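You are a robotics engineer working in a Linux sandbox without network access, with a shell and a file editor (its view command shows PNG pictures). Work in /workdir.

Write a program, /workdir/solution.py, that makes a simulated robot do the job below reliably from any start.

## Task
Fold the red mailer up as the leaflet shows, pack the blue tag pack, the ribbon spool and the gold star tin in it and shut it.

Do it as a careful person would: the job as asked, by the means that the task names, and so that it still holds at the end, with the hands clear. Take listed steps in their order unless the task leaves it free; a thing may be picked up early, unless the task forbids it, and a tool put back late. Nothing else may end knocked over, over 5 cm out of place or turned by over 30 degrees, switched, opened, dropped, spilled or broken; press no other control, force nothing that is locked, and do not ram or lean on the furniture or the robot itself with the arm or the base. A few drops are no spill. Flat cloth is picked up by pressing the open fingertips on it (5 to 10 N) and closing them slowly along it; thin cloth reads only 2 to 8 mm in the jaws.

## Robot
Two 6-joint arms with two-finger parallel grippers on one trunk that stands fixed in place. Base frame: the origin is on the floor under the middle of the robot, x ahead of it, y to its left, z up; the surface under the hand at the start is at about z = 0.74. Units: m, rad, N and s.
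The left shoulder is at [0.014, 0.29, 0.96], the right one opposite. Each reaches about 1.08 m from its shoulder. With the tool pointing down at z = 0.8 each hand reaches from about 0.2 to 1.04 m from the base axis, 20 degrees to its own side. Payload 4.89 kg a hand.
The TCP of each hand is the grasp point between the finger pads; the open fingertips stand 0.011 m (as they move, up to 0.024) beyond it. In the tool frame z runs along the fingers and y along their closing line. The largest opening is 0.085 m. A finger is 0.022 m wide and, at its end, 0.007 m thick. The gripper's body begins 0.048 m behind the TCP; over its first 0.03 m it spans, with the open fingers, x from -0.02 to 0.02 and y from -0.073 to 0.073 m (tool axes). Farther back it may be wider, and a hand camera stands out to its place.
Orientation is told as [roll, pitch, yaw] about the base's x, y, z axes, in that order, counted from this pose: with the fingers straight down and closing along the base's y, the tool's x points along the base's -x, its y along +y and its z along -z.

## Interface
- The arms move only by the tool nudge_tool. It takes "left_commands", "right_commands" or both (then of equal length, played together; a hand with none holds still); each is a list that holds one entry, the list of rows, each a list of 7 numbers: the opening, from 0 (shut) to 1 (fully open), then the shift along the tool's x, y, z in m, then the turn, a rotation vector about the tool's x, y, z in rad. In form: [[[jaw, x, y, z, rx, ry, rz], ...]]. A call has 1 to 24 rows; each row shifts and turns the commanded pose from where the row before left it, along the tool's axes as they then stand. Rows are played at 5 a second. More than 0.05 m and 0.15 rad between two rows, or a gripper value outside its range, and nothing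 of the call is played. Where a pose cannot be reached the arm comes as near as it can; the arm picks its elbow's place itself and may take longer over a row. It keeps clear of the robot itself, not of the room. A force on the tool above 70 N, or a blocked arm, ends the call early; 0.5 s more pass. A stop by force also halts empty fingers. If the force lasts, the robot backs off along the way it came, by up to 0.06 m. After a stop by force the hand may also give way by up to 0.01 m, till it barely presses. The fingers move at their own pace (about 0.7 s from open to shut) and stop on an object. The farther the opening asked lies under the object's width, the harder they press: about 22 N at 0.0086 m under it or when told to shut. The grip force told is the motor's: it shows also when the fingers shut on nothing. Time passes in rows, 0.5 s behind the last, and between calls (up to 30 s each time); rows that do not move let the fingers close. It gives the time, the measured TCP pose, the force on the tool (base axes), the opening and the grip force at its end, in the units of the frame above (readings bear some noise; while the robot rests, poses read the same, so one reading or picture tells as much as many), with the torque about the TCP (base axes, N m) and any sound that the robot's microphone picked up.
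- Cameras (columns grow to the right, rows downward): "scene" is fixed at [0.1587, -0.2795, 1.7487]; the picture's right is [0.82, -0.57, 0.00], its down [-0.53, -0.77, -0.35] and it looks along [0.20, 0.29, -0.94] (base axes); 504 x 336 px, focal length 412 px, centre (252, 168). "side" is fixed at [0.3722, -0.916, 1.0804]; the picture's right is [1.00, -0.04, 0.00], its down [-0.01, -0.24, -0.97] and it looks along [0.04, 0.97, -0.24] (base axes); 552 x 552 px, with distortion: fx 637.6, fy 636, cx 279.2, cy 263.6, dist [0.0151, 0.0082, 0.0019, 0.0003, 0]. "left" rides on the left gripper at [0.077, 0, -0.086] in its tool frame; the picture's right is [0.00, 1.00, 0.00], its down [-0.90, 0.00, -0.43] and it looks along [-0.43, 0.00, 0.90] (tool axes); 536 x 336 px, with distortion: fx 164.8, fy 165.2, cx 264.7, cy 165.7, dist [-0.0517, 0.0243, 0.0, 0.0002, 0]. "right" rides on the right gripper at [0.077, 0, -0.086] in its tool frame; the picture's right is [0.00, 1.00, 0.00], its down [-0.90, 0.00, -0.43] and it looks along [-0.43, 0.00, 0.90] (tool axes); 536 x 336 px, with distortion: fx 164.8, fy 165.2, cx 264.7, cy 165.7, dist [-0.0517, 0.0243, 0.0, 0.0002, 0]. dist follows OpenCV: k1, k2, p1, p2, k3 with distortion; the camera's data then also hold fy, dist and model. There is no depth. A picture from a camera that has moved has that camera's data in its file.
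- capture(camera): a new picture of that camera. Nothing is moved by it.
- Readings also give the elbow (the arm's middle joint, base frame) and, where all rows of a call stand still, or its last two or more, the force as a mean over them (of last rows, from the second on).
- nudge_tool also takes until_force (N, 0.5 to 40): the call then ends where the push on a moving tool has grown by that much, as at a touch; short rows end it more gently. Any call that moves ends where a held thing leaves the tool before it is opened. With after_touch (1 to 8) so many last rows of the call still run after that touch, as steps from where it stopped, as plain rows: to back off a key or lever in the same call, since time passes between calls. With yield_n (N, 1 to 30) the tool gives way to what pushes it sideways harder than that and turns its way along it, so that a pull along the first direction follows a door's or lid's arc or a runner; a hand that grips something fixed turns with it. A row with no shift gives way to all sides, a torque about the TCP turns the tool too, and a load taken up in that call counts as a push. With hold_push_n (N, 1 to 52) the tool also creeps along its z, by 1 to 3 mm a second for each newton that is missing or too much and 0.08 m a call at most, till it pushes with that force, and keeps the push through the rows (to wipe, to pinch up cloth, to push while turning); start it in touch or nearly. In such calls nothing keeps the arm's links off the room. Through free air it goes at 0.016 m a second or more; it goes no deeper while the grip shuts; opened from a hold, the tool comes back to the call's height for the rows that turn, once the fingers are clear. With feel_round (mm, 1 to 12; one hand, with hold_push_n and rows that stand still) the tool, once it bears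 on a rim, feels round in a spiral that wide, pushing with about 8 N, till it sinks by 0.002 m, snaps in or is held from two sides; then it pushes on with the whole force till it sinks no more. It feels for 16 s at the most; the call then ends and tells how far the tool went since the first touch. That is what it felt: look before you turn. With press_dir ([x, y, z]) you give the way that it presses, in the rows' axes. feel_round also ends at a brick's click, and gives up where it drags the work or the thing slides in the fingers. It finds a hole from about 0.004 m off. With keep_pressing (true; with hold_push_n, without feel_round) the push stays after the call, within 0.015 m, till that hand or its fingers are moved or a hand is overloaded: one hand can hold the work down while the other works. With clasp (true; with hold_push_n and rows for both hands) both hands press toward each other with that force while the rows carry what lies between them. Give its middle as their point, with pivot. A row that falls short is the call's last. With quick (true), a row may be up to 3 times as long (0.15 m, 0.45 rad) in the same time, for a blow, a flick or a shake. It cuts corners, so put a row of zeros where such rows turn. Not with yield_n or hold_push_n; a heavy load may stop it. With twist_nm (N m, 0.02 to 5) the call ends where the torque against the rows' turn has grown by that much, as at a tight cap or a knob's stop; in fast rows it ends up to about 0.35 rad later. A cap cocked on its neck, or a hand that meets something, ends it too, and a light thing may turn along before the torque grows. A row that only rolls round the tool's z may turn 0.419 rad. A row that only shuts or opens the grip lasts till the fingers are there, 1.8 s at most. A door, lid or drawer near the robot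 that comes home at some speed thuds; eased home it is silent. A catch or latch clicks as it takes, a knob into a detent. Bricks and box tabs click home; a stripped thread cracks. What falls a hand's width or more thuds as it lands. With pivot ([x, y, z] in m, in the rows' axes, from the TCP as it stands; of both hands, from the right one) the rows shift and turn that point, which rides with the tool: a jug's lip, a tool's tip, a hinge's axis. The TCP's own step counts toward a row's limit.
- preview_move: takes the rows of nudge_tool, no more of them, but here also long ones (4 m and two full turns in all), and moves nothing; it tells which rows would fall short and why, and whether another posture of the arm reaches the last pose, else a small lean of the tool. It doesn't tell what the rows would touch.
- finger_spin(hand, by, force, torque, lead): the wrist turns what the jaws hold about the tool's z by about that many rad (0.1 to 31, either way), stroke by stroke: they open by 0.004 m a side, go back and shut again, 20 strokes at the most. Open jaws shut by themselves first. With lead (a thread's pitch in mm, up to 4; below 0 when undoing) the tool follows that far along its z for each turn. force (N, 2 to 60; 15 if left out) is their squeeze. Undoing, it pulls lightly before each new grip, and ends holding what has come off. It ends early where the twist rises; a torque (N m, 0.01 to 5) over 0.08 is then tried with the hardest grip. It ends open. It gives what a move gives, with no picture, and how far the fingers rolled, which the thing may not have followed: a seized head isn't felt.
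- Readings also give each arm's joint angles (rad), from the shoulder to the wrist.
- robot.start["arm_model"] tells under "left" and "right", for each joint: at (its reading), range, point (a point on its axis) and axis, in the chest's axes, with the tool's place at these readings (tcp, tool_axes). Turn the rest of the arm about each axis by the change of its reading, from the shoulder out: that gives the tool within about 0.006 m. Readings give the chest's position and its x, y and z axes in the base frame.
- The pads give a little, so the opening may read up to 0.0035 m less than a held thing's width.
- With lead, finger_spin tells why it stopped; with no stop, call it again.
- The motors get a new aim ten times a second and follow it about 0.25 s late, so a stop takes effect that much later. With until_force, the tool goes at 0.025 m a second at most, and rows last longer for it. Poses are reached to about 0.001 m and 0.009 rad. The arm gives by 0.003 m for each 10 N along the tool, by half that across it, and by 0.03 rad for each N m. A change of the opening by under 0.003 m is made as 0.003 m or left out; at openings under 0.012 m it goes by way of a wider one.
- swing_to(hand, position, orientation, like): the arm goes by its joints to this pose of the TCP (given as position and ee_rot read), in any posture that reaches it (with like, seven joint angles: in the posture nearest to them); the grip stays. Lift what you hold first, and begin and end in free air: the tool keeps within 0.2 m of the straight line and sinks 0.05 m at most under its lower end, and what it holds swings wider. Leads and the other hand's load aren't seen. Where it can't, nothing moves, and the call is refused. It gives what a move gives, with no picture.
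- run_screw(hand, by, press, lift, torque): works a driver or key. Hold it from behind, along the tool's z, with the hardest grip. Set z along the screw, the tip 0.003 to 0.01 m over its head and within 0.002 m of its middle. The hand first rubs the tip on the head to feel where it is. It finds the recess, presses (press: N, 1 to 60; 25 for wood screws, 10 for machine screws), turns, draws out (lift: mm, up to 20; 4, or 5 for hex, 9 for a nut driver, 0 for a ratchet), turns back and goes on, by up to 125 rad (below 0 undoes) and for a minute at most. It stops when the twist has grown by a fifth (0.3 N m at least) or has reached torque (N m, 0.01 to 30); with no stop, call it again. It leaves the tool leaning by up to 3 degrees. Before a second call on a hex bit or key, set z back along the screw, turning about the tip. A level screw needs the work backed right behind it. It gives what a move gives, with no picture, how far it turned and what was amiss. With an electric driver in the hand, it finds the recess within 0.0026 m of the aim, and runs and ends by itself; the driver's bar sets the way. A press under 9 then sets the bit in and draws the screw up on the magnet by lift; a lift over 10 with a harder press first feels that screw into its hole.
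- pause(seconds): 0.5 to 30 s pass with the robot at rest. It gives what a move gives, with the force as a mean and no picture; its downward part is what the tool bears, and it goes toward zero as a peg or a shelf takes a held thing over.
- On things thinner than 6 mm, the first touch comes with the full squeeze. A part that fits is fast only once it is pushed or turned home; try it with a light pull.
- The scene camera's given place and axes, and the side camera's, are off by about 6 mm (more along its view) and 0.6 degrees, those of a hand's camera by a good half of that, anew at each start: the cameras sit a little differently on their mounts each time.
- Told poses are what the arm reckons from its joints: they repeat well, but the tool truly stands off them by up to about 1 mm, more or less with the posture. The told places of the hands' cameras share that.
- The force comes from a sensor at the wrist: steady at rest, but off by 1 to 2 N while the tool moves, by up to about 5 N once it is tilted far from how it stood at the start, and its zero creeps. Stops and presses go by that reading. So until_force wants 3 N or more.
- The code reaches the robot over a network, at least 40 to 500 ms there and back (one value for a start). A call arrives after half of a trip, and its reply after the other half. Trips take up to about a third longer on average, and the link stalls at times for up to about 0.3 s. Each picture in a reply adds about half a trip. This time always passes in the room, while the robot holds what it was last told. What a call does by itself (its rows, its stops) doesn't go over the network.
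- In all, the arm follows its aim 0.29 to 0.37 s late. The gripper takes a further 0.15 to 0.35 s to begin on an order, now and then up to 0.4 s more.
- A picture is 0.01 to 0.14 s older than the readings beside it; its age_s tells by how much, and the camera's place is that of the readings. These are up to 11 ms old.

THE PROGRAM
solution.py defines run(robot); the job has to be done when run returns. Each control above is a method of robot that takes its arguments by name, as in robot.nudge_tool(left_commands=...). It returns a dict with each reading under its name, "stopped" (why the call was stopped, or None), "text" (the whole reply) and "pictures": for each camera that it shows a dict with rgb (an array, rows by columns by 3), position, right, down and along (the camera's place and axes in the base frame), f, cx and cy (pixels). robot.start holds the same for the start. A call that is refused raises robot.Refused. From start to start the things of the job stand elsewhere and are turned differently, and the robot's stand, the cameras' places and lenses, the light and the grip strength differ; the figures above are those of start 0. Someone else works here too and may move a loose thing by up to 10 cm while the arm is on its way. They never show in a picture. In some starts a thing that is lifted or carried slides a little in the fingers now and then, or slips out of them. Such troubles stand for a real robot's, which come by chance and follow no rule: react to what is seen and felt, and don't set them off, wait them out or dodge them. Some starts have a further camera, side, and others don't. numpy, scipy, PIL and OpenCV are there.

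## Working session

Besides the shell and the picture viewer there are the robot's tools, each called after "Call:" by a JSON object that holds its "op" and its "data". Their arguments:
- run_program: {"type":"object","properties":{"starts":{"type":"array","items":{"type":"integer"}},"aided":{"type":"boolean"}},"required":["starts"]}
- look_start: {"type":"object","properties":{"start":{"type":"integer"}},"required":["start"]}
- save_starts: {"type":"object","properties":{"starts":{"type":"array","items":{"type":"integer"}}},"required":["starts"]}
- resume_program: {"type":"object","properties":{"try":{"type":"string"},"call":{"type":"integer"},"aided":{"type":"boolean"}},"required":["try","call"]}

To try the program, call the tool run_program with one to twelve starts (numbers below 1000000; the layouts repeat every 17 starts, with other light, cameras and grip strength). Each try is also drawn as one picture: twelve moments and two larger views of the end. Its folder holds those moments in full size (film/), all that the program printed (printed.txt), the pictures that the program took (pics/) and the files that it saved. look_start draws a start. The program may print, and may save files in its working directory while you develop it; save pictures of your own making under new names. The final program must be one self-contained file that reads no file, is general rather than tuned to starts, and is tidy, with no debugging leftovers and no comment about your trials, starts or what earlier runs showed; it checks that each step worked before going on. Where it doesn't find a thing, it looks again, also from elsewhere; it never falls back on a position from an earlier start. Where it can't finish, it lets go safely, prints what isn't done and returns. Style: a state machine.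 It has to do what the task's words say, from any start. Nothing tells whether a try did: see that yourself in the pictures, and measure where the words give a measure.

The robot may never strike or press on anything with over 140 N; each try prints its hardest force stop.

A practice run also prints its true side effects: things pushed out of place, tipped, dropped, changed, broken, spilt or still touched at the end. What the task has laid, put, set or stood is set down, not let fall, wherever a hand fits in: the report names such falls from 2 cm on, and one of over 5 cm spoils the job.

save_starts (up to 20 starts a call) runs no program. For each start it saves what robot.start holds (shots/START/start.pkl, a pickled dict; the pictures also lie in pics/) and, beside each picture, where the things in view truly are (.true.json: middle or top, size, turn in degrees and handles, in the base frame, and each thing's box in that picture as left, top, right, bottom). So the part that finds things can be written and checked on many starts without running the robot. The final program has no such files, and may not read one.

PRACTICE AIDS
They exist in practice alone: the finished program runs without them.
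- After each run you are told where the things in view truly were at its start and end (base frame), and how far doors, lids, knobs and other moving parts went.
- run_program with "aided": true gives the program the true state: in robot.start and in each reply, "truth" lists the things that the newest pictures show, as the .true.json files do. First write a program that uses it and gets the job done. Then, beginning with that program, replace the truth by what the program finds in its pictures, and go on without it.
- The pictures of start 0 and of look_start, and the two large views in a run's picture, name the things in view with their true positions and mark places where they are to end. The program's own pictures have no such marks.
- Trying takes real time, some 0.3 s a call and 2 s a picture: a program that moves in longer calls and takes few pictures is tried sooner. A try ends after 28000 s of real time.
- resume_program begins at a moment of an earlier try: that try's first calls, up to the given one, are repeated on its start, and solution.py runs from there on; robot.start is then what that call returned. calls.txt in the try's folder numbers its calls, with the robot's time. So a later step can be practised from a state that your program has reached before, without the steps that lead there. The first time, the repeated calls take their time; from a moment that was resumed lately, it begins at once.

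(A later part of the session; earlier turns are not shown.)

```bash
cd /workdir && cat dev/src/60_job*
```

```text
# --------------------------------------------------------------------- the state machine

class Job(Bench):
    """Each state does one step, checks it and returns the next state with its arguments."""

    ATTEMPTS = 5

    def __init__(self, robot):
        super().__init__(robot)
        self.visits = Counter()
        self.overview = []
        self.table = None
        self.route = []
        self.lid_hand = LEFT
        self.goods = {}
        self.packed = []

    def run(self, state=('search',)):
        while state:
            self.attempt = self.visits[state]
            self.visits[state] += 1
            label = ' '.join([state[0].replace('_', ' ')] + [HAND.get(a, a) for a in state[1:]])
            if self.attempt == self.ATTEMPTS:
                self.let_go()
                print(f'Not done: "{label}" and the steps after it.')
                return
            print(label)
            try:
                state = self.step(state)
            except Setback as setback:
                print(f'  setback: {setback}')
                self.let_go()
        print('The mailer is folded, packed and shut.')

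    def step(self, state):
        return getattr(self, state[0])(*state[1:])

    def face(self, x, y):
        """Lays the next moves out around a point of the table, square to the robot."""
        self.arms.frame = turn(Z, -90), vec(np.clip(x, 540, 700), np.clip(y, -150, 250), 0)

    def spot_goods(self, pictures):
        """Notes where the unpacked goods are and returns the names of those in sight."""
        seen = {}
        for name in GOODS.keys() - self.packed:
            foot, score = self.eyes.find_good(pictures, GOODS[name])
            if score > 0.1:
                seen[name] = foot
        self.goods.update(seen)
        return seen.keys()

    def search(self):
        """Finds the flat blank, from new viewpoints if need be."""
        if self.attempt:
            self.face(560, (100, 250, -150, 0)[self.attempt - 1])
            self.arms.glide_both({side: [parked(side)] for side in HAND})
            pictures = self.pictures()
        else:
            self.face(560, 100)
            pictures = [Picture(*item) for item in self.arms.robot.start['pictures'].items()
                        if item[0] != 'side']
        self.overview = pictures
        self.shape = self.eyes.find_blank(pictures)
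        self.spot_goods(pictures)
        expect(self.eyes.agreement(pictures, self.shape) > 0.5, 'no flat blank in sight')
        return 'survey',

    def survey(self):
        """Views the blank from several poses, which also calibrates the cameras."""
        axes, origin = frame_of(self.shape)
        self.face(*(origin + 100 * axes[:, 1])[:2])
        pictures = []
        for view in (lambda side: Pose(vec(side * 160, -30, 230), leaning(side, 28, 0, side * X), 0),
                     lambda side: Pose(vec(side * 170, -40, 150), leaning(side, 10), 0),
                     parked):
            self.arms.glide_both({side: [view(side)] for side in HAND})
            pictures += self.pictures(('left', 'right'))
        pictures += self.pictures(('scene',))
        self.shape = self.eyes.find_blank(pictures[-3:])
        shape, doubt = self.eyes.refine(pictures, self.shape, [], learn=True)
        expect(min(self.eyes.agreement([p], shape) for p in pictures[:-1]) > 0.7
               and max(doubt.values()) < 2, 'the views of the blank disagree')
        self.adopt(shape)
        self.spot_goods(pictures[2:])
        pictures += self.overview
        self.table = self.eyes.find_table(pictures)
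        self.route = self.eyes.find_route(pictures, shape, self.table, self.goods.values(),
                                          self.arms.shoulder(LEFT))
        return 'raise_lid',

    def choose_flap_edge(self):
        """The hand that reaches the flap's edge, that edge, and the other hand's tool axes."""
        for x, lean in ((15, 0), (50, 12)):
            for side in (LEFT, RIGHT):
                edge = Edge((side * x, WALL_Y + DEPTH + LID), Y, FLAP, side * X, side * lean)
                if self.arms.reaches(side, [edge.finger(edge.point(0, FLAP + 20) + z * Z, 25.5)
                                            for z in (150, 0)]):
                    return side, edge, leaning(-side, 42 - lean, 2 * lean)
        raise Setback('the flap is out of reach')

    def raise_lid(self):
        """Lifts the lid by its flap, slides the blank to the work place, creases the back wall."""
        arms = self.arms
        if self.attempt:
            self.look({'back wall': (0, 0, 100), 'flap': (0, 0, 60)})
            if self.shape['back wall'] > 38:
                return 'set_wall', 'back wall'
        side, edge, bracing = self.choose_flap_edge()
        self.lid_hand, far = side, 131 if side == LEFT else 110
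        arms.glide_both({-side: [Pose(vec(-side * 20, 185, 120), bracing, 0)],
                         side: [Pose(vec(side * 60, 270, 150), edge.axes, 25.5)]})
        self.look()
        self.pin(-side, (-side * 20, 185), bracing)
        if self.shape['flap'] < 15:
            self.crease(side, edge)
        self.take_edge(side, edge)
        self.unpin()
        self.pin(-side, (-side * 20, 20), bracing, 20)
        arms.move(side, [carrying_lid(edge, a) for a in range(4, 61, 7)])
        self.expect_card(side)
        if side == LEFT:
            self.follow_route()
        arms.move(side, [carrying_lid(edge, a) for a in (50, 40, 32)])
        self.unpin()
        self.pin(-side, (-side * 160, 0), leaning(-side, 32), 35)
        self.holder = -side, 'strip'
        arms.move(side, [carrying_lid(edge, a) for a in (*range(40, far + 1, 7), far, far)])
        self.expect_card(side)
        arms.wait(3)
        arms.move(side, [carrying_lid(edge, a) for a in np.linspace(far - 8, 0.63 * far, 6)])
        arms.grip(side, 42)
        here = arms.pose(side)
        arms.glide(side, [Pose(here.tip - 50 * here.axes[:, 2]), Pose(vec(side * 170, -20, 280))])
        self.park(side)
        self.look({'back wall': (0, 0.55 * far, 100), 'flap': (-10, 12, 60)})
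        expect(self.shape['back wall'] > 38, 'the back wall did not stay up')
        return 'set_wall', 'back wall'

    def slide(self):
        """Slides the mailer to the work place by its side strips."""
        goal = self.route[-1]
        self.clear()
        self.look()
        for side in HAND:
            self.pin(side, (side * 150, 0), leaning(side, 32), 18)
        self.follow_route()
        self.arms.glide_both({side: [Pose(self.arms.pose(side).tip + 32 * Z)] for side in HAND})
        self.holder = None
        self.clear()
        self.look()
        miss = goal - [self.shape[name] for name in PLACE]
        if np.hypot(*miss[:2]) + 3 * abs(wrap(miss[2])) > 15 and self.attempt < 2:
            self.route = [goal]
            return 'slide',
        return 'raise_front',

    def follow_route(self):
        """Both hands take the mailer along from place to place."""
        while self.route:
            shape = dict(self.shape, **dict(zip(PLACE, self.route[0])))
            (axes, origin), target = self.arms.frame, frame_of(shape)[1]
            shift, swing = (target - origin) @ axes, wrap(shape['yaw'] - self.shape['yaw'])
            count = int(np.linalg.norm(shift) / 15 + abs(swing) / 4) + 2
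            moves = [(turn(Z, k * swing), k * shift) for k in np.arange(1, count + 1) / count]
            poses = {side: self.arms.pose(side) for side in HAND}
            self.arms.move_both({
                side: [Pose(spin @ pose.tip + step, spin @ pose.axes) for spin, step in moves]
                for side, pose in poses.items()})
            self.adopt(shape)
            del self.route[0]

    def set_wall(self, wall):
        """Bends the back or front wall far over, so that it springs back to upright."""
        end = BACK if wall == WALL[BACK] else FRONT
        side, arms = self.lid_hand if end == BACK else RIGHT, self.arms
        self.hold(-side, 'strip')
        if end == BACK:
            x = 15 if side == LEFT else 50
            behind = WALL_Y + 75 + 193 * max(0, cos(self.shape[wall]))
            way_in = [(215, -20, 150), (215, behind, 130), (x, behind, 125), (x, 110, 100)]
            way_out = [(x, 90, 100), (x, 140, 130), (215, 140, 140), (215, -20, 160)]
        else:
            x = 35
            way_in = [(170, -150, 150), (x, -150, 90), (x, -145, 45), (x, -110, 45)]
            way_out = [(x, -80, 64), (x, -85, 110), (150, -90, 150)]

        def at(angle):
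            return Pose(vec(side * x, end * (WALL_Y + 6 + 60 * cos(angle)),
                            HALF_CARD + 60 * sin(angle)))

        axes = leaning(side, 0, 0, side * X)
        way_in, way_out = ([Pose(vec(*point) * (side, 1, 1), axes, 0) for point in way]
                           for way in (way_in, way_out))
        arms.glide(side, way_in[:-1])
        arms.move(side, way_in[-1:], step=20)
        arms.move(side, [at(a) for a in (*range(92, 135, 7),
                                         *np.linspace(136, 168 + 2 * min(self.attempt, 3), 18))], step=15)
        arms.wait(4)
        arms.glide(side, [at(a) for a in range(160, 90, -10)] + way_out)
        self.park(side)
        self.look({wall: (40, 93, 110), **{ear_name(s, end): (-70, -38, 10) for s in HAND}})
        expect(self.shape[wall] > 87, f'the {wall} leans out')
        if end == FRONT:
            return 'fold_ears', RIGHT
        return ('slide',) if self.route else ('raise_front',)

    def raise_front(self):
        """Creases the front wall and pushes it up."""
        side, arms = RIGHT, self.arms
        if self.attempt:
            self.look({'front wall': (0, 0, 80)})
        self.hold(-side, 'floor')
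        edge = Edge((side * 35, -WALL_Y), -Y, FRONT_HEIGHT, side * X)
        arms.glide(side, [Pose(vec(side * 190, -150, 150), edge.axes, 25.5),
                          Pose(vec(side * 35, -150, 90))])
        if self.shape['front wall'] < 15:
            self.crease(side, edge)
        self.push_up(side, edge, 100)
        tip = arms.pose(side).tip
        arms.glide(side, [Pose(tip - 35 * Y), Pose(tip + vec(0, -45, 50)),
                          Pose(vec(side * 150, -90, 150))])
        self.park(side)
        self.look({'front wall': (0, 58, 80)})
        expect(self.shape['front wall'] > 40, 'the front wall did not stay up')
        return 'set_wall', 'front wall'

    def fold_ears(self, side):
        """Turns both ears of one side in, past square for their spring."""
        arms = self.arms
        self.hold(-side, 'inside')
        for end in (BACK, FRONT):
            arms.glide(side, [Pose(vec(side * 172, end * 20, 95), leaning(side, 35)),
                              Pose(vec(side * 172, end * 130, 55)),
                              Pose(vec(side * 118, end * 130, 14), leaning(side, 47))])
            arms.move(side, [poking_ear(side, end, a) for a in (*range(-20, 146, 11), 152)], step=15)
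            arms.wait(4)
            arms.glide(side, [poking_ear(side, end, a) for a in (135, 115, 95, 75)]
                       + [Pose(poking_ear(side, end, 75).tip + vec(side * 45, 0, 25))])
        self.park(side)
        ears = [ear_name(side, end) for end in WALL]
        self.look(dict.fromkeys(ears, (-50, 88, 110)))
        expect(min(self.shape[ear] for ear in ears) > 60, 'an ear sticks out')
        return ('fold_ears', LEFT) if side == RIGHT else ('raise_side', LEFT)

    def raise_side(self, side):
        """Creases the inner wall, then lifts the outer wall by it."""
        arms, outer, inner = self.arms, part(side, 'outer'), part(side, 'inner')
        if self.attempt:
            self.look({outer: (0, 0, 70), inner: (0, 0, 70)})
        self.hold(-side, 'inside')
        if self.shape[outer] < 25:
            edge = Edge((side * INNER_X, SIDE_GRIP_Y), side * X, INNER_HEIGHT, -Y)
            arms.glide(side, [Pose(vec(side * 235, -20, 100), edge.axes, 25.5)])
            if self.shape[inner] < 15:
                self.crease(side, edge)
            self.take_edge(side, edge)
            arms.move(side, [carrying_side(side, a, 80 + a / 8) for a in (*range(16, 87, 7), 86, 86)])
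            self.expect_card(side)
            arms.glide(side, [carrying_side(side, *pose) for pose in (
                (86, 90, 32, 21), (86, 90, 32, 21), (70, 85, 45, 25), (55, 80, 60, 25),
                (45, 70, 85, 30))], step=15)
            self.park(side)
            self.look({outer: (0, 42, 70), inner: (0, 26, 70)})
            expect(self.shape[outer] > 25, 'the outer wall did not stay up')
        return 'roll_side', side

    def roll_side(self, side):
        """Rolls the inner wall over the ears and presses its tabs into the floor's slots."""
        arms = self.arms
        outer, rim, inner = (part(side, name) for name in ('outer', 'rim', 'inner'))
        self.hold(-side, 'inside')
        x = (SIDE_X + 80 * cos(self.shape[outer])
             + INNER_HEIGHT * cos(self.shape[outer] + self.shape[inner]) + 22)
        arms.glide(side, [straddling_side(side, (x + 56, z), (x, z + 28)) for z in (120, 52)])
        arms.move(side, [straddling_side(side, (182, 38), (135, 78)),
                         straddling_side(side, (137, 36), (100, 88))], step=15)
        arms.move(side, [straddling_side(side, (116, 47), (80, 98)),
                         rolling(side, 50, 42, 60, 0)], step=10)
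        arms.move(side, [rolling(side, angle, 42, height, forward) for angle, height, forward in (
            (65, 60, 5), (80, 59, 11), (95, 57, 17), (110, 53, 22), (122, 49, 25))])
        arms.move(side, [rolling(side, *pose) for pose in (
            (135, 45, 44), (141, 46, 41), (147, 47, 38), (152, 48, 35), (157, 49, 33),
            (161, 50, 30), (165, 51, 28), (168, 52, 26), (171, 53, 24))])
        arms.move(side, [Pose(vec(side * 90, 20, z), leaning(side, 0, 25), 13.6)
                         for z in (26, 26, 26, 20)])
        arms.clicks = 0
        arms.press(side, 15, 6)
        for _ in range(3):
            arms.grip(side, 0, 5)
            arms.press(side, 45, 6)
            arms.press(side, 45, 8, gap=17)
            if arms.clicks:
                break
        tip = arms.pose(side).tip
        arms.glide(side, [Pose(tip + 30 * Z, None, 30)])
        arms.glide(side, [Pose(tip + 110 * Z)])
        self.park(side)
        self.look({outer: (30, 90, 95), rim: (0, 90, 95), inner: (20, 90, 130)})
        expect(self.shape[outer] > 80, 'the side wall sprang open')
        locked = {outer, rim, inner, *(ear_name(side, end) for end in WALL)}
        self.shape.update(dict.fromkeys(locked, 90.0))
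        self.loose -= locked
        return ('raise_side', RIGHT) if side == LEFT else ('pack', PACK.name)

    def pack(self, name):
        """Picks one good up and sets it down on the mailer's floor."""
        good = GOODS[name]
        self.clear()
        self.look()
        if not (self.attempt and self.find_packed(RIGHT, good)):
            side = self.pick(good)
            self.set_down(side, good)
            expect(self.find_packed(side, good), f'the {good.name} is not in the mailer')
        self.packed.append(name)
        return {PACK: ('make_room',), SPOOL: ('pack', TIN.name), TIN: ('fold_wing', LEFT)}[good]

    def find_packed(self, side, good):
        """Looks into the mailer; gives the good's place and turn there, or None."""
        self.arms.glide(side, [Pose(vec(0, -20, 135), leaning(side, 0), OPEN)])
        (axes, origin), picture = self.arms.frame, self.arms.picture(HAND[side])
        near, score = self.eyes.find_good([picture], good, origin[:2] - 130, origin[:2] + 130)
        foot, yaw = self.eyes.fit_good(picture, good, near, 2 * HALF_CARD)
        x, y, _ = (foot - origin) @ axes
        if score > 0.1 and abs(x) < SIDE_X and abs(y) < WALL_Y:
            return x, y, yaw - self.shape['yaw']
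        return None

    def make_room(self):
        """Slides the tag pack toward the left wall, to make room for the round goods."""
        side, arms = RIGHT, self.arms
        self.park(-side)
        found = self.find_packed(side, PACK)
        expect(found, f'the {PACK.name} is not in sight')
        x, y, yaw = found
        half = (PACK.width * abs(cos(yaw)) + PACK.length * abs(sin(yaw))) / 2
        if x - half < 8 - ROOM_X or x + half > 15 or self.attempt > 1:
            return 'pack', SPOOL.name
        y, axes = np.clip(y, -10, 6), leaning(side, 0, PACK.lean)
        arms.glide(side, [Pose(vec(x + half + 18, y, z), axes, 0) for z in (120, 30)])
        arms.move(side, [Pose(vec(x + half + 18, y, 8))], step=5, until_force=6)
        arms.move(side, [Pose(vec(2 * half + 12 - ROOM_X, y, arms.pose(side).tip[2]))], step=6)
        arms.glide(side, [Pose(vec(x + half, y, 25)), Pose(vec(0, -8, 110))])
        return 'make_room',

    def look_for(self, good):
        """Looks down where the good was last seen, then all round the mailer."""
        axes, origin = frame_of(self.shape)
        spots = [(330, -120), (-330, -120), (0, -170), (400, -20), (-400, -20)]
        if good.name in self.goods:
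            seen = (self.goods[good.name] - origin) @ axes
            spots.insert(0, np.clip(seen[:2], (-400, -180), (400, -20)))
        for x, y in spots:
            side = RIGHT if x > -40 else LEFT
            path = [Pose(vec(x, y, 200), leaning(side, 0), OPEN)]
            if self.arms.reaches(side, path):
                self.arms.glide(side, path)
                pictures = self.pictures((HAND[side], 'scene'))
                if good.name in self.spot_goods(pictures):
                    return self.eyes.fit_good(pictures[0], good, self.goods[good.name], BOARD)
                self.park(side)
        raise Setback(f'the {good.name} is not in sight')

    def approach(self, good):
        """Hovers over a good until a close picture shows it right under the fingers."""
        foot, yaw = self.look_for(good)
        side = None
        for _ in range(4):
            side, heading = self.choose_grasp(good, foot, yaw, side)
            self.arms.glide(side, self.way_to(side, good, foot, heading)[:-1])
            aimed, picture = foot, self.arms.picture(HAND[side])
            near, score = self.eyes.find_good([picture], good, foot[:2] - 170, foot[:2] + 170)
            expect(score > 0.07, f'the {good.name} is no longer there')
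            foot, yaw = self.eyes.fit_good(picture, good, near, BOARD)
            twist = 0 if good.round else wrap(yaw - heading, 180)
            if np.linalg.norm((foot - aimed)[:2]) < 15 and abs(twist) < 15:
                return side, foot, heading + twist, picture
        raise Setback(f'the {good.name} does not stay in one place')

    def gripping(self, side, good, foot, heading):
        """The open hand round a good that lies at a point of the table."""
        axes, origin = frame_of(self.shape)
        tool = turn(Z, wrap(heading - self.shape['yaw'])) @ leaning(side, 0, good.lean)
        return Pose((foot - origin) @ axes + good.grip, tool, good.width + 13)

    def way_to(self, side, good, foot, heading):
        """From above, to a hover over a good and on to its grip."""
        grip, tip = self.gripping(side, good, foot, heading), self.arms.pose(side).tip
        x, y, _ = grip.tip
        return [Pose(vec(*tip[:2], max(tip[2], 130))), Pose(vec(x, min(y, -60), 140)),
                Pose(grip.tip + 125 * Z, grip.axes, OPEN), Pose(grip.tip + 60 * Z), grip]

    def choose_grasp(self, good, foot, yaw, side):
        """The hand and heading that reach a good with most room for the fingers."""
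        axes, origin = frame_of(self.shape)

        def awkwardness(heading):
            ends = np.outer((1, -1), turn(Z, heading)[:, 0])
            cost = abs(wrap(heading - self.shape['yaw'])) / 90
            for name, other in self.goods.items():
                if name != good.name and name not in self.packed:
                    gaps = np.linalg.norm(foot + ends * (good.width / 2 + 16) - other, axis=1)
                    cost += np.maximum(GOODS[name].length / 2 + 10 - gaps, 0).sum()
            outside = np.abs((foot + 70 * ends - origin) @ axes)[:, :2] - (95, 63)
            return cost + np.maximum(20 - outside.max(axis=1), 0).sum()

        headings = self.shape['yaw'] + np.arange(0, 360, 30) if good.round else (yaw, yaw + 180)
        near = RIGHT if (foot - origin) @ axes[:, 0] > -40 else LEFT
        for hand in [side] if side else (near, -near):
            if hand == near and not side:
                self.park(-hand)
            elif not side:
                self.stand_off(-hand)
            for heading in sorted(headings, key=awkwardness):
                way = self.way_to(hand, good, foot, heading)
                if self.forearm_room(hand, way[-1]) > 100 and self.arms.reaches(hand, way):
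                    return hand, heading
        raise Setback(f'the {good.name} is out of reach')

    def forearm_room(self, side, pose):
        """How far the forearm's low end keeps from the furniture beside the table."""
        (axes, origin), (table, corner) = self.arms.frame, self.table
        shoulder = self.arms.shoulder(side)
        x, y = (axes @ (pose.tip - WRIST * pose.axes[:, 2]) + origin)[:2] - shoulder
        radius = np.sqrt(max(x * x + y * y - WRIST_OFFSET ** 2, 0))
        bearing = np.degrees(np.arctan2(y, x) - side * np.arctan2(WRIST_OFFSET, radius))
        end = shoulder + (radius - WRIST_LINK) * vec(cos(bearing), sin(bearing))
        back, left = (end - corner) @ table
        return np.hypot(max(0, FREE_FRONT - back), max(0, min(left, TABLE_WIDTH - left)))

    def stand_off(self, side):
        """Raises a hand high before its shoulder, so that the other can work on its side."""
        axes, origin = self.arms.frame
        tip = (vec(*self.arms.shoulder(side), 520) + 400 * X - origin) @ axes
        self.arms.glide(side, [Pose(self.arms.pose(side).tip + 100 * Z), Pose(tip, leaning(side, 0))])

    def pick(self, good):
        """Feels for the surface beside a good, grips the good just above it and lifts it."""
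        arms = self.arms
        side, foot, heading, picture = self.approach(good)

        def at(level):
            return self.gripping(side, good, vec(*foot[:2], level), heading)

        arms.glide(side, [at(55), at(28)])
        arms.move(side, [at(-6)], step=4, until_force=4)
        level = arms.pose(side).tip[2] - at(-3).tip[2]
        if level > BOARD + 5:
            arms.press(side, 6, 8, gap=OPEN)
            raise Setback(f'a finger came down on something by the {good.name}; spread it away')
        foot, _ = self.eyes.fit_good(picture, good, foot, level)
        arms.glide(side, [at(level)])
        arms.grip(side, good.width - 10, 6)
        self.expect_good(side, good)
        self.load = side, at(level).tip, at(level).axes
        arms.glide(side, [Pose(at(z).tip) for z in (25, 100)], step=20, laden=True)
        self.expect_good(side, good)
        return side

    def expect_good(self, side, good):
        expect(-5 < self.arms.width(side) - good.width < 5, f'the {good.name} is not in the hand')

    def set_down(self, side, good):
        """Lowers a good till it touches the floor, further forward if it meets another good."""
        arms, axes = self.arms, leaning(side, 0, good.lean)

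        def above(height, forward=0):
            return Pose(good.spot + good.grip - forward * Y - axes[:, 2] * height / cos(good.lean))

        x = np.clip(arms.pose(side).tip[0], -215, 215)
        arms.glide(side, [Pose(vec(x, -40, 110), axes), above(100)], laden=True)
        for forward in (0, 3, 6):
            arms.glide(side, [above(22, forward)], laden=True)
            self.expect_good(side, good)
            arms.move(side, [above(-5, forward)], step=4, until_force=4, laden=True)
            if arms.pose(side).tip[2] < above(12).tip[2]:
                break
        arms.grip(side, good.width + 6, 5)
        self.load = None
        arms.glide(side, [above(100, forward)], step=20)

    def fold_wing(self, side):
        """Folds a wing of the lid nearly flat, so that it springs back to square."""
        arms, wing = self.arms, part(side, 'wing')
        self.hold(-side, 'astride')
        arms.glide(side, [Pose(vec(side * 162, 95, 200), leaning(side, 38)),
                          poking_wing(side, 0, 14)])
        arms.move(side, [poking_wing(side, a)
                         for a in (0, 8, 16, 24, 32, *range(45, 151, 15), 160, 168, 174)])
        arms.wait(5)
        arms.glide(side, [poking_wing(side, a) for a in (155, 135, 115, 95, 75)]
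                   + [Pose(poking_wing(side, 75).tip + vec(side * 35, -30, 50))])
        self.park(side)
        self.look({wing: (0, 95, 115)})
        expect(self.shape[wing] > 86, 'the wing stands too wide')
        return ('fold_wing', RIGHT) if side == LEFT else ('bend_flap',)

    def bend_flap(self):
        """Bends the flap square by a pinch; its spring has to hold the lid shut later."""
        side, arms = RIGHT, self.arms
        self.hold(-side, 'rim')
        start = self.shape['flap']

        def at(angle, gap=0, radius=44):
            ridge = LID_HINGE + vec(side * 20, 0, LID)
            return pinching(ridge, Y, 90 + angle, radius, -side * X, gap)

        over = at(start, 60, 90)
        arms.glide(side, [over._replace(tip=vec(side * 150, 20, 285)), over, at(start, 60)])
        arms.move(side, [at(start, gap) for gap in (42, 25, 8, 0, 0, 0, 0)])
        self.expect_card(side)
        arms.move(side, [at(a) for a in (*np.linspace(start, 88, 7), 88, 88, 88)])
        arms.glide(side, [at(a) for a in (75, 62, 52)] + [at(52, 34)] * 4
                   + [at(46, 34, 95), Pose(vec(side * 170, -30, 270))])
        self.park(side)
        self.look({'flap': (0, 45, 70)})
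        expect(self.shape['flap'] > 32, 'the flap did not stay bent')
        return 'shut_lid',

    def shut_lid(self):
        """Lowers the lid with the flap held in, so that it passes inside the front wall."""
        side, arms = RIGHT, self.arms
        if self.attempt:
            self.look({'lid': (0, 0, 92), 'flap': (20, 55, 110)})
        self.hold(-side, 'rim')
        lid = self.shape['lid']
        first = bending_flap(side, lid, 25)
        arms.glide(side, [Pose(vec(side * 170, -30, 285)),
                          first._replace(tip=vec(*first.tip[:2], 285)), first])
        arms.move(side, [bending_flap(side, lid, a) for a in (40, 55, 70, 80, 90, 99, 107)])
        arms.move(side, [lowering_lid(side, a, 108, 15, 40) for a in range(2, 23, 4) if a > lid]
                  + [Pose(arms.pose(side).tip)] * (lid >= 22))
        jammed = arms.move(side, [lowering_lid(side, *pose) for pose in (
            (28, 110, 20, 39), (34, 112, 25, 38), (40, 114, 30, 37), (46, 115, 35, 36),
            (52, 116, 40, 34), (56, 116, 42, 32), (60, 116, 44, 30), (64, 114, 45, 28),
            (68, 110, 45, 26)) if pose[0] > lid], until_force=14)
        expect(not jammed, 'the lid jams')
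        arms.move(side, [pressing_lid(side, a, behind, span) for a, behind, span in (
            (69, 45, (55, 5)), (72, 40, (60, 0)), (76, 35, (60, -5)), (80, 30, (60, -8)),
            (85, 25, (60, -10)))])
        arms.move(side, [pressing_lid(side, a, 25, (60, -10)) for a in range(88, 97, 2)],
                  until_force=15)
        arms.wait(8)
        tip = arms.pose(side).tip
        arms.glide(side, [Pose(tip + 40 * Z), Pose(tip + vec(side * 100, 0, 100))])
        return 'inspect',

    def inspect(self):
        """With the hands clear, the lid has to stay down."""
        self.clear()
        self.arms.wait(5)
        self.look({'lid': (0, 90, 92), 'flap': (20, 90, 110)})
        return None if self.shape['lid'] > 85 else ('shut_lid',)


def run(robot):
    Job(robot).run()
```

```bash
cd /workdir && cat dev/src/30_arms* dev/src/40_paths*; cat dev/tail.py dev/pt.py dev/ds.py
```

```text
# -------------------------------------------------------------------------------- moving

Pose = namedtuple('Pose', 'tip axes gap', defaults=(None, None))
OPEN = 85.0
HANGING = np.diag([-1.0, 1.0, -1.0])


def overhang(gap):
    """How far the fingertips stand beyond the TCP."""
    return np.sqrt(57.5 ** 2 - (gap / 2 - 5.7) ** 2) - 33


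def pointing(along, camera):
    """Tool axes with the fingers along one direction and the camera toward another."""
    z = unit(along)
    x = unit(camera - z * (camera @ z))
    return np.stack([x, np.cross(z, x), z], axis=1)


def leaning(side, outward, forward=0, camera=-Y):
    """Tool axes of a hanging hand whose wrist leans to its own side and to the front."""
    return turn(X, forward) @ pointing(-side * sin(outward) * X - cos(outward) * Z, camera)


def rows_between(poses):
    rows = []
    for a, b in zip(poses, poses[1:]):
        shift = (b.tip - overhang(b.gap) * b.axes[:, 2]) - (a.tip - overhang(a.gap) * a.axes[:, 2])
        twist = Rotation.from_matrix(a.axes.T @ b.axes).as_rotvec()
        rows.append(vec(np.clip(b.gap / OPEN, 0, 1), *(shift @ a.axes / 1000), *twist).tolist())
    return [rows]


class Arms:
    """Moves the fingertips through poses in a chosen frame; None in a pose means unchanged."""

    def __init__(self, robot):
        self.robot, self.reading = robot, robot.start
        self.frame = np.eye(3), np.zeros(3)
        self.aim = {side: Pose(None, None, min(self.width(side), OPEN)) for side in HAND}
        self.clicks = 0
        for side in HAND:
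            self.rebase(side)

    def call(self, tool, **arguments):
        try:
            return getattr(self.robot, tool)(**arguments)
        except self.robot.Refused as refusal:
            raise Setback(f'{tool} was refused: {refusal}') from None

    def picture(self, camera):
        return Picture(camera, self.call('capture', camera=camera)['pictures'][camera])

    def wait(self, seconds):
        self.reading = self.call('pause', seconds=seconds)

    def read(self, side, name):
        return np.array(self.reading[f'{HAND[side]}_{name}'], float)

    def shoulder(self, side):
        """Where the arm's upright first axis stands."""
        start = self.robot.start
        return 1000 * np.add(start['arm_model'][HAND[side]]['point'][0], start['chest position'])[:2]

    def width(self, side):
        return 1000 * self.read(side, 'grip_width')

    def force(self, side):
        return self.read(side, 'contact_force') @ self.frame[0]

    def rebase(self, side):
        """Counts the next move from where the hand really is."""
        axes = Rotation.from_euler('xyz', self.read(side, 'ee_rot')).as_matrix() @ HANGING
        gap = self.aim[side].gap
        tcp = 1000 * self.read(side, 'position') - TABLE
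        self.aim[side] = Pose(tcp + overhang(gap) * axes[:, 2], axes, gap)

    def pose(self, side):
        (axes, origin), aim = self.frame, self.aim[side]
        return Pose((aim.tip - origin) @ axes, axes.T @ aim.axes, aim.gap)

    def plan(self, paths, step):
        """Cuts the hands' paths into equal numbers of short steps in the table's frame."""
        axes, origin = self.frame
        steps = {side: [self.aim[side]] for side in paths}
        for goals in zip(*paths.values()):
            legs, count = [], 1
            for side, goal in zip(paths, goals):
                start = steps[side][-1]
                shift = axes @ goal.tip + origin - start.tip
                twist = np.zeros(3) if goal.axes is None else Rotation.from_matrix(
                    start.axes.T @ axes @ goal.axes).as_rotvec()
                widen = 0 if goal.gap is None else goal.gap - start.gap
                legs.append((side, start, shift, twist, widen))
                count = max(count, (np.linalg.norm(shift) + abs(widen) / 7) / step,
                            np.linalg.norm(twist) / 0.141)
            count = int(np.ceil(count))
            for side, start, shift, twist, widen in legs:
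                for share in np.arange(1, count + 1) / count:
                    turned = start.axes @ Rotation.from_rotvec(share * twist).as_matrix()
                    steps[side].append(
                        Pose(start.tip + share * shift, turned, start.gap + share * widen))
        return steps

    def move_both(self, paths, step=40, laden=False, **options):
        """Plays the paths together and tells whether a touch ended them."""
        steps = self.plan(paths, step)
        done, count = 0, len(next(iter(steps.values()))) - 1
        while done < count:
            batch = {side: [self.aim[side], *steps[side][done + 1:done + 25]] for side in steps}
            self.reading = self.call('nudge_tool', **options, **{
                f'{HAND[side]}_commands': rows_between(poses) for side, poses in batch.items()})
            stop, text = self.reading['stopped'] or '', self.reading['text']
            self.clicks += text.count('click')
            short = 'out of reach' in text
            for side, poses in batch.items():
                self.aim[side] = poses[-1]
                if stop or short or 'hold_push_n' in options:
                    self.rebase(side)
            expect(not short, 'a pose is out of reach')
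            if 'held thing left' in stop and not laden:
                done += max(1, int(re.search(r'row (\d+)', stop)[1]) - 1)
            elif 'as much as was asked' in stop:
                return True
            else:
                expect(not stop, stop)
                done += 24
        return False

    def move(self, side, poses, **options):
        return self.move_both({side: poses}, **options)

    def glide_both(self, paths, **options):
        """A move that ends at rest in free air."""
        self.move_both({side: [*poses, poses[-1]] for side, poses in paths.items()}, **options)
        for side in paths:
            self.rebase(side)

    def glide(self, side, poses, **options):
        self.glide_both({side: poses}, **options)

    def grip(self, side, gap, rows=4):
        """Opens or shuts the fingers where they are."""
        self.move(side, [self.pose(side)._replace(gap=gap)] * rows)

    def press(self, side, force, rows, gap=None, **options):
        """Presses straight down with a force."""
        here = self.pose(side)
        self.move(side, [Pose(here.tip, None, gap)] * rows, hold_push_n=force,
                  press_dir=(-Z @ here.axes).tolist(), **options)

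    def reaches(self, side, poses):
        steps = self.plan({side: poses}, 40)[side]
        steps = [steps[k] for k in np.linspace(0, len(steps) - 1, 13).round().astype(int)]
        try:
            reply = self.call('preview_move', **{f'{HAND[side]}_commands': rows_between(steps)})
        except Setback:
            return False
        return 'would fall short' not in reply['text']


# --------------------------------------------------------------------------------- paths

SIDE_GRIP_Y = -18.0


def parked(side):
    """Clear of the mailer, with the camera on it."""
    return Pose(vec(side * 170, -50, 200), leaning(side, 30, 8), 0)


class Edge:
    """A flat panel's free edge, worked with the inner face of the outer finger."""

    TILT = 10

    def __init__(self, hinge, outward, length, camera, lean=0):
        self.hinge, self.outward, self.length = vec(*hinge, HALF_CARD), outward, length
        upright = pointing(-sin(self.TILT) * outward - cos(self.TILT) * Z, camera)
        self.axes = turn(outward, lean) @ upright
        self.across = turn(outward, lean) @ (cos(self.TILT) * outward - sin(self.TILT) * Z)

    def point(self, angle, radius, under=0.0):
        along = cos(angle) * self.outward + sin(angle) * Z
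        normal = sin(angle) * self.outward - cos(angle) * Z
        return self.hinge + radius * along + under * normal

    def finger(self, point, gap):
        return Pose(point - self.across * gap / 2, self.axes, gap)


def pinching(hinge, outward, angle, radius, camera, gap=0):
    """Fingers over the end of a panel that stands at an angle to the table."""
    along = cos(angle) * outward + sin(angle) * Z
    return Pose(hinge + radius * along, pointing(-along, camera), gap)


def carrying_lid(edge, angle):
    """The flap pinched, with the back wall and the lid raised in one line."""
    ridge = vec(edge.hinge[0], WALL_Y, HALF_CARD) + 193.6 * vec(0, cos(angle), sin(angle))
    pose = pinching(ridge, Y, 90 - edge.TILT + 0.35 * angle, 44, X)
    return pose._replace(axes=turn(X, 0.35 * angle) @ edge.axes)


def carrying_side(side, angle, inner, radius=32, gap=0):
    """The inner wall pinched, with the outer wall raised."""
    rim = vec(side * SIDE_X, SIDE_GRIP_Y, HALF_CARD) + 79.5 * vec(side * cos(angle), 0, sin(angle))
    return pinching(rim, side * X, inner, radius, -Y, gap)


def poking(root, side, inward, angle, radius, axes, clear=0):
    """Shut fingers on the outer face of a tab that swings about an upright hinge."""
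    normal = side * sin(angle) * X - cos(angle) * inward
    reach = HALF_CARD + 11 * abs(normal[1]) + 3 * abs(normal[0]) + clear
    along = side * cos(angle) * X + sin(angle) * inward
    return Pose(root + radius * along + reach * normal, axes, 0)


def poking_ear(side, end, angle, clear=0):
    wall = np.interp(angle, (60, 150), (88, 82))
    root = vec(side * EAR_X, end * (WALL_Y + 11 * cos(wall)), HALF_CARD + 11 * sin(wall))
    inward = vec(0, -end * sin(wall), cos(wall))
    return poking(root, side, inward, angle, 42, leaning(side, 47), clear)


def poking_wing(side, angle, clear=0):
    radius = np.interp(angle, (0, 60, 150), (50, 48, 44))
    root = vec(side * WING_X, WALL_Y, 125)
    axes = leaning(side, 54, np.interp(angle, (60, 150), (0, 13)))
    return poking(root, side, -Y, angle, radius, axes, clear)


def straddling_side(side, outer, inner, forward=0):
    """One fingertip at each of two points (x, z) of the section through a side wall."""
    (x, z), (dx, dz) = (vec(*outer) + inner) / 2, vec(*outer) - inner
    dz /= cos(forward)
    return Pose(vec(side * x, 0.8 * forward, z + 11 * sin(forward)),
                leaning(side, np.degrees(np.arctan2(-dz, dx)), forward), np.hypot(dx, dz))


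def rolling(side, angle, radius, height, forward=25):
    """One finger backs the outer wall; the other turns the inner wall down from upright."""
    rim = np.interp(angle, (0, 130, 180), (0, 14, 60))
    contact = (vec(SIDE_X - 7.3 * sin(rim), 74.4 + 7.3 * cos(rim))
               + radius * vec(-sin(angle), cos(angle)) + HALF_CARD * vec(cos(angle), sin(angle)))
    return straddling_side(side, (96, height), contact, forward)


def on_lid(lid, along, inward):
    """A point (y, z) given along the lid from its hinge and inward from its plane."""
    return LID_HINGE[1:] + along * vec(-sin(lid), cos(lid)) - inward * vec(cos(lid), sin(lid))


def on_flap(lid, flap, radius, off=HALF_CARD):
    return on_lid(lid, LID + radius * cos(flap) + off * sin(flap),
                  radius * sin(flap) - off * cos(flap))


def straddling_lid(side, back, front, outward=20):
    """One fingertip at each of two points (y, z) of the section through the lid."""
    span = back - front
    tilt = np.degrees(np.arctan2(span[1], span[0]))
    tip = vec(side * 10, *(back + front) / 2) + 11 * sin(outward) * turn(X, tilt)[:, 2]
    return Pose(tip, leaning(side, outward, tilt, side * X), np.hypot(*span))


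def bending_flap(side, lid, flap):
    front = on_flap(lid, flap, np.interp(flap, (50, 107), (54, 42)),
                    HALF_CARD + 7 * max(0, cos(flap)))
    return straddling_lid(side, front + 54 * vec(cos(lid), sin(lid)), front)


def lowering_lid(side, lid, flap, behind, radius):
    """One finger lowers the lid, the other keeps the flap turned in."""
    return straddling_lid(side, on_lid(lid, LID - behind, -HALF_CARD), on_flap(lid, flap, radius))


def pressing_lid(side, lid, behind, span):
    back = on_lid(lid, LID - behind, -HALF_CARD)
    return straddling_lid(side, back, back - span)




# ======================================================================= dev only
import pickle, glob, time, os
np.set_printoptions(precision=1, suppress=True, linewidth=250)
SHORT = {'front wall': 'F', 'back wall': 'B', 'lid': 'lid', 'flap': 'tk'}
TRUE = {'front wall': 'front wall', 'back wall': 'back wall', 'lid': 'lid', 'flap': 'tuck flap'}
for _s in ('right', 'left'):
    for _k, _t, _c in (('wing', 'lid wing', 'w'), ('back ear', 'back ear', 'be'), ('front ear', 'front ear', 'fe'),
                       ('outer', 'outer wall', 'o'), ('rim', 'wall top', 't'), ('inner', 'inner wall', 'i')):
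        SHORT[f'{_s} {_k}'] = _s[0].upper() + _c; TRUE[f'{_s} {_k}'] = f'{_s} {_t}'
LOG = open('log.txt', 'w', buffering=1)
_print = print
def print(*a): _print(*a); _print(*a, file=LOG)
def log(*a): _print(*a, file=LOG)
class Spy:
    def __init__(s, robot, n=0):
        s.r, s.n, s.start, s.Refused, s.truth, s.job, s.prev, s.prevg = robot, n, robot.start, robot.Refused, {}, None, {}, {}
        s.note(robot.start)
    def note(s, L): s.truth.update({t['name']: t for t in L.get('truth', [])})
    def true(s):
        d = {k: s.truth['red mailer ' + v]['now'] for k, v in TRUE.items() if 'red mailer ' + v in s.truth}
        if 'red mailer' in s.truth:
            m = s.truth['red mailer']; d.update(x=m['centre'][0] * 1e3, y=m['centre'][1] * 1e3, yaw=m['yaw'])
        return d
    def __getattr__(s, name):
        def f(**kw):
            import sys
            s.n += 1; L = getattr(s.r, name)(**kw); s.note(L)
            if name == 'preview_move': log(f'#{s.n} preview', L['text'][:150].replace('\n', ' ')); return L
            fr = sys._getframe(1); where = []
            while fr and len(where) < 1:
                if isinstance(fr.f_locals.get('self'), Bench): where.append(f'{fr.f_code.co_name}:{fr.f_lineno}')
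                fr = fr.f_back
            t = f'#{s.n} {where[0] if where else ""}'
            if name == 'capture':
                if os.path.exists('/workdir/dev/pt.py'): pickle.dump((kw['camera'], s.truth), open(f'truth_{s.n}.pkl', 'wb'))
                t = None
            else:
                A, o = s.job.arms.frame; t += f" t{L['time']:.0f}"
                for h in ('left', 'right'):
                    if h + '_commands' in kw or name == 'pause':
                        R = Rotation.from_euler('xyz', L[h + '_ee_rot']).as_matrix() @ HANGING; w = L[h + '_grip_width'] * 1e3
                        tip = (np.array(L[h + '_position']) * 1e3 - TABLE + R[:, 2] * overhang(w) - o) @ A
                        F = np.array(L[h + '_contact_force']) @ A
                        t += f" {h[0]}({tip[0]:.1f},{tip[1]:.1f},{tip[2]:.1f})" + (f" F({F[0]:.0f},{F[1]:.0f},{F[2]:.0f})" if np.abs(F).max() > 2 else '') + (f' w{w:.1f}' if w > .4 else '')
                st = L['stopped'] or ''
                t += ' TOUCH' if 'as much as was asked' in st else ' LEFT' if 'held thing left' in st else ' ' + st[:150] if st else ''
                t += ''.join(' !' + l[:200] for l in L['text'].split('\n') if 'hear' in l or 'out of reach' in l)
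            d = s.true(); ch = ''
            for k, v in d.items():
                if abs(v - s.prev.get(k, 0)) >= 1.5: ch += f' {SHORT.get(k, k)}={v:.0f}'; s.prev[k] = v
            if s.job and s.job.shape:
                A, o = frame_of(s.job.shape)
                for g in GOODS:
                    if g in s.truth:
                        c = np.array(s.truth[g]['centre']) * 1e3 - TABLE
                        if np.linalg.norm(c - s.prevg.get(g, c + 9)) > 2:
                            s.prevg[g] = c; q = (c - o) @ A; ch += f" {g.split()[-1]}({q[0]:.0f},{q[1]:.0f},{q[2]:.0f}" + (f" tilt{s.truth[g]['tilt']}" if s.truth[g]['tilt'] else '') + ')'
            if t or ch: log(t or f'#{s.n}', '>>' + ch if ch else '')
            return L
        return f
class DevJob(Job):
    def step(self, state):
        spy = self.arms.robot; d = {k: v for k, v in self.__dict__.items() if k not in ('arms', 'eyes', 'step', 'ATTEMPTS', 'overview')}
        d['visits'] = self.visits - Counter([state])
        a = {k: v for k, v in self.arms.__dict__.items() if k != 'robot'}; a['aim'] = {k: tuple(v) for k, v in a['aim'].items()}
        a['reading'] = {k: v for k, v in a['reading'].items() if k != 'pictures'}
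        pickle.dump((state, d, a, self.eyes.mounts, spy.truth), open(f'state_{spy.n}.pkl', 'wb'))
        log(f'=== {state} after call {spy.n}')
        return super().step(state)
    def adopt(self, shape):
        super().adopt(shape); d = self.arms.robot.true()
        log(f'   saw', ' '.join(f"{SHORT.get(k, k)}={shape[k]:.0f}" + (f"({shape[k] - d[k]:+.1f})" if k in d else '') for k in (*PLACE, *sorted(self.loose))), 'agree %.2f' % getattr(self.eyes, 'agreed', 0))
_agreement = Eyes.agreement
def _agree(self, *a): self.agreed = _agreement(self, *a); return self.agreed
Eyes.agreement = _agree
_find, _fit = Eyes.find_good, Eyes.fit_good
def _true(g): 
    t = SPY[0].truth.get(g.name); return (np.array(t['centre']) * 1e3 - TABLE - 8 * Z, t['yaw']) if t else (np.zeros(3), 0)
def _findw(self, p, g, *a):
    r = _find(self, p, g, *a); e = (r[0] - _true(g)[0])[:2]
    if np.linalg.norm(e) > 12 or r[1] < 0.13 or len(p) == 1: log(f'   find {g.colour} score {r[1]:.2f} err', e.round(), [q.camera for q in p])
    return r
def _fitw(self, p, g, *a):
    r = _fit(self, p, g, *a); c, yaw = _true(g); log(f'   fit {g.colour} err', r[0] - c, '' if g.round else round(wrap(r[1] - yaw, 90), 1)); return r
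Eyes.find_good, Eyes.fit_good = _findw, _fitw
_table, _room = Eyes.find_table, Eyes.find_route
def _tablew(self, p): A, c = r = _table(self, p); log('   table', c, round(np.degrees(np.arctan2(A[1, 0], A[0, 0])))); return r
def _roomw(self, *a): r = _room(self, *a); log('   room', r); return r
Eyes.find_table, Eyes.find_route = _tablew, _roomw
SPY = []
def run(robot):
    spy = Spy(robot, RESUME[1] if RESUME else 0); state = ('search',)
    if RESUME:
        state, d, a, mounts, spy.truth = pickle.load(open(glob.glob(f'/workdir/runs/{RESUME[0]:03d}_*{RESUME[2]}')[0] + f'/state_{RESUME[1]}.pkl', 'rb'))
        spy.start = dict(a['reading'], **robot.start); job = DevJob(spy); job.__dict__.update(d); job.eyes.mounts = mounts
        job.arms.__dict__.update(a, aim={k: Pose(*v) for k, v in a['aim'].items()})
    else: job = DevJob(spy)
    spy.job = job; SPY.append(spy)
    if STOP:
        step = job.step
        job.step = lambda st: None if st[0] == STOP or ' '.join(map(str, st)) == STOP else step(st)
    if ONCE: job.ATTEMPTS = ONCE
    job.run(state)
# offline perception helpers
import glob,json,pickle,time,sys
exec(''.join(open(f).read() for f in sorted(glob.glob('/workdir/dev/src/[0-2]*.py'))))
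np.set_printoptions(precision=2,suppress=True,linewidth=200)
def load(f):
    c=json.load(open(f[:-4]+'.json')); c['rgb']=cv2.imread(f)[...,::-1]; p=Picture(f[:-4].split('_')[-1],c); p.file=f; return p
def truth(n):
    d={}
    for f in glob.glob(f'/workdir/shots/{n}/pics/*.true.json'):
        for t in json.load(open(f))['things']: d[t['name']]=t
    return d
def draw(e,p,shape,sc=2):
    im=cv2.resize(cv2.imread(p.file),None,fx=sc,fy=sc,interpolation=cv2.INTER_CUBIC)
    for n,(A,o) in unfold(shape).items():
        px=(e.project(p,PANELS[n].border@A.T+o)+0.5)*sc-0.5
        cv2.polylines(im,[np.round(px*8).astype(np.int32)],True,(255,255,0),1,cv2.LINE_AA,3)
    names,local,normal,target=e.edges(p,shape,4); at=e.project(p,place_points(unfold(shape),names,local))
    for q in at+normal*(target-(at*normal).sum(1))[:,None]: cv2.circle(im,tuple(np.round(((q+.5)*sc-.5)*8).astype(int)),8,(0,255,0),-1,cv2.LINE_AA,3)
    return im
def sheet(ims,n,out='/workdir/tmp/a.png'):
    H=max(i.shape[0] for i in ims);W=max(i.shape[1] for i in ims);M=np.zeros((H*((len(ims)+n-1)//n),W*n,3),np.uint8)
    for k,i in enumerate(ims): M[k//n*H:k//n*H+i.shape[0],k%n*W:k%n*W+i.shape[1]]=i
    cv2.imwrite(out,M)
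# dataset of (picture, truth) from aided runs and start shots
exec(open('/workdir/dev/pt.py').read())
import os,re
def dataset(pats):
    out=[]
    for pat in pats:
      for r in sorted(glob.glob(f'/workdir/runs/{pat}')):
        ts=sorted(glob.glob(r+'/truth_*.pkl'),key=lambda f:int(re.findall(r'\d+',f)[-1]))
        fs=sorted(glob.glob(r+'/pics/*.png'),key=lambda f:int(os.path.basename(f).split('_')[0]))[-len(ts):] if ts else []
        for f,t in zip(fs,ts):
            cam,tr=pickle.load(open(t,'rb'))
            if not f.endswith(cam+'.png'): print('mismatch',r); break
            out.append((f,tr,int(re.findall(r'\d+',t)[-1])))
    return out
def starts(): return [(f'/workdir/shots/{n}/pics/000_{c}.png',truth(n),0) for n in range(17) for c in('scene','left','right')]
```

```bash
cd /workdir && N=0 python3 dev/sum.py 048 | head -120
```

```text
048_start204 t=670 Fmax=(46, 'roll_side:1302') agree>=0.73 poserr<=2.1
    B=66 tk=20 | F=0 B=98 | F=49 B=87 | F=94 B=87 | Rbe=87 Rfe=88 F=86 B=86 | Lbe=88 Lfe=90 F=86 B=86 | Lo=86 Li=26 | Lt=94 Li=86 | Ro=85 Ri=27 | Rt=94 Ri=86 | pack=(-17,6,11) | pack=(-47,4,11) | pack=(-47,4,11) | spool=(18,32,11) | tin=(17,-24,11) | Lw=97 | Rw=97 | tk=44 | lid=91 | lid=91 tk=88 F=89 B=91 Lw=97 Rw=97 pack=(-43,2,11) spool=(20,29,11) tin=(17,-27,11)
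048_start205 t=835 Fmax=(47, 'roll_side:1301') agree>=0.77 poserr<=2.0
    B=67 tk=19 | F=0 B=96 | F=49 B=87 | F=94 B=87 | Rbe=89 Rfe=90 F=86 B=84 | Lbe=88 Lfe=88 F=86 B=84 | Lo=85 Li=28 | Lt=94 Li=86 | Ro=84 Ri=29 | Rt=94 Ri=86 | pack=(-17,5,11) | pack=(-47,4,11) | pack=(-47,4,11) | spool=(247,-179,16) | spool=(331,-298,16) | spool=(18,30,11) | tin=(18,-25,11) | Lw=95 | Rw=97 | tk=45 | lid=91 | lid=91 tk=88 F=90 B=90 Lw=95 Rw=97 pack=(-42,1,11) spool=(18,28,11) tin=(18,-27,11) | lid=91 | lid=91 | lid=91 | lid=91
048_start206 t=830 Fmax=(46, 'roll_side:1302') agree>=0.78 poserr<=4.0
    B=66 tk=20 | F=0 B=97 | F=50 B=86 | F=94 B=86 | Rbe=87 Rfe=88 F=86 B=85 | Lbe=89 Lfe=89 F=86 B=85 | Lo=85 Li=27 | Lt=95 Li=86 | Ro=85 Ri=27 | Rt=94 Ri=86 | pack=(366,-29,16) | pack=(366,-29,16) | pack=(366,-29,16) | pack=(-16,4,11) | pack=(-48,4,11) | pack=(-48,4,11) | spool=(18,29,11) | tin=(18,-26,11) | Lw=96 | Rw=96 | tk=45 | lid=91 | lid=91 tk=88 F=89 B=91 Lw=96 Rw=96 pack=(-44,4,11) spool=(17,27,11) tin=(17,-28,11) | lid=91 | lid=91 | lid=91 | lid=91
048_start207 t=694 Fmax=(45, 'roll_side:1302') agree>=0.75 poserr<=1.6
    B=67 tk=19 | F=0 B=98 | F=49 B=87 | F=94 B=87 | Rbe=88 Rfe=88 F=86 B=85 | Lbe=89 Lfe=88 F=86 B=85 | Lo=85 Li=26 | Lt=95 Li=86 | Ro=84 Ri=28 | Rt=95 Ri=86 | pack=(-16,4,11) | pack=(-47,4,11) | pack=(-47,4,11) | spool=(18,30,11) | tin=(18,-24,11) | Lw=97 | Rw=98 | tk=45 | lid=91 | lid=91 tk=88 F=89 B=90 Lw=97 Rw=98 pack=(-43,1,11) spool=(18,27,11) tin=(19,-28,11)
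048_start212 t=699 Fmax=(44, 'roll_side:1302') agree>=0.75 poserr<=3.0
    B=67 tk=19 | F=0 B=98 | F=49 B=86 | F=94 B=86 | Rbe=87 Rfe=89 F=87 B=86 | Lbe=88 Lfe=88 F=87 B=86 | Lo=85 Li=28 | Lt=94 Li=86 | Ro=85 Ri=27 | Rt=94 Ri=86 | pack=(-17,5,11) | pack=(-46,5,11) | pack=(-46,5,11) | spool=(18,31,11) | tin=(18,-24,11) | Lw=95 | Rw=95 | tk=45 | lid=91 | lid=91 tk=88 F=88 B=91 Lw=95 Rw=95 pack=(-44,5,11) spool=(16,28,11) tin=(17,-26,11)
048_start215 t=771 Fmax=(47, 'roll_side:1301') agree>=0.74 poserr<=1.8
    B=67 tk=19 | F=0 B=98 | F=49 B=87 | F=94 B=87 | Rbe=88 Rfe=88 F=87 B=87 | Lbe=87 Lfe=89 F=87 B=86 | Lo=85 Li=28 | Lt=94 Li=85 | Ro=86 Ri=28 | Rt=94 Ri=86 | pack=(-16,5,11) | pack=(-46,7,11) | pack=(-46,7,11) | spool=(18,29,11) | tin=(18,-27,11) | Lw=95 | Rw=96 | Rw=98 | Rw=99 | Rw=99 | Rw=99
048_start216 t=689 Fmax=(47, 'roll_side:1301') agree>=0.76 poserr<=2.3
    B=66 tk=20 | F=0 B=97 | F=50 B=87 | F=94 B=87 | Rbe=88 Rfe=88 F=86 B=85 | Lbe=88 Lfe=88 F=84 B=85 | Lo=85 Li=27 | Lt=95 Li=86 | Ro=85 Ri=27 | Rt=94 Ri=86 | pack=(-17,5,11) | pack=(-47,3,11) | pack=(-47,3,11) | spool=(19,31,11) | tin=(18,-23,11) | Lw=94 | Rw=96 | tk=44 | lid=91 | lid=91 tk=88 F=90 B=90 Lw=94 Rw=96 pack=(-42,2,11) spool=(18,30,11) tin=(17,-26,11) | lid=91 | lid=91 | lid=91 | lid=91
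048_start218 t=688 Fmax=(47, 'roll_side:1302') agree>=0.8 poserr<=2.4
    B=67 tk=19 | F=0 B=97 | F=48 B=88 | F=93 B=88 | Rbe=88 Rfe=89 F=85 B=85 | Lbe=86 Lfe=89 F=85 B=85 | Lo=85 Li=28 | Lt=95 Li=85 | Ro=85 Ri=28 | Rt=94 Ri=86 | pack=(-16,6,11) | pack=(-47,5,11) | pack=(-47,5,11) | spool=(18,32,11) | tin=(18,-23,11) | Lw=94 | Lw=96 | Rw=96 | tk=45 | lid=91 | lid=91 tk=88 F=89 B=91 Lw=96 Rw=96 pack=(-42,2,11) spool=(17,30,11) tin=(18,-25,11)
048_start219 t=767 Fmax=(46, 'roll_side:1301') agree>=0.78 poserr<=4.0
    B=67 tk=20 | F=0 B=97 | F=48 B=87 | F=93 B=87 | Rbe=88 Rfe=88 F=86 B=85 | Lbe=88 Lfe=90 F=86 B=85 | Lo=85 Li=29 | Lt=95 Li=85 | Ro=84 Ri=28 | Rt=94 Ri=86 | pack=(-16,5,11) | pack=(-47,5,11) | pack=(-47,5,11) | spool=(18,30,11) | tin=(19,-26,11) | Lw=94 | Rw=96 | tk=44 | lid=91 | lid=91 tk=88 F=89 B=91 Lw=94 Rw=96 pack=(-43,5,11) spool=(17,28,11) tin=(18,-24,11) | lid=91 | lid=91 | lid=91 | lid=91
048_start220 t=801 Fmax=(47, 'roll_side:1302') agree>=0.77 poserr<=8.0
    B=0 tk=0 | B=51 tk=31 | F=0 B=96 | F=48 B=87 | F=93 B=87 | Rbe=88 Rfe=88 F=86 B=85 | Lbe=86 Lfe=89 F=84 B=83 | Lo=84 Li=29 | Lt=90 Li=90 | Ro=85 Ri=28 | Rt=95 Ri=86 | pack=(-16,3,11) | pack=(-46,4,11) | pack=(-46,4,11) | spool=(17,29,11) | tin=(18,-26,11) | Lw=97 | Rw=95 | tk=45 | lid=91 | lid=91 tk=88 F=89 B=91 Lw=97 Rw=95 pack=(-43,-0,11) spool=(16,27,11) tin=(19,-28,11) | lid=91 | lid=91 | lid=91 | lid=91
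```

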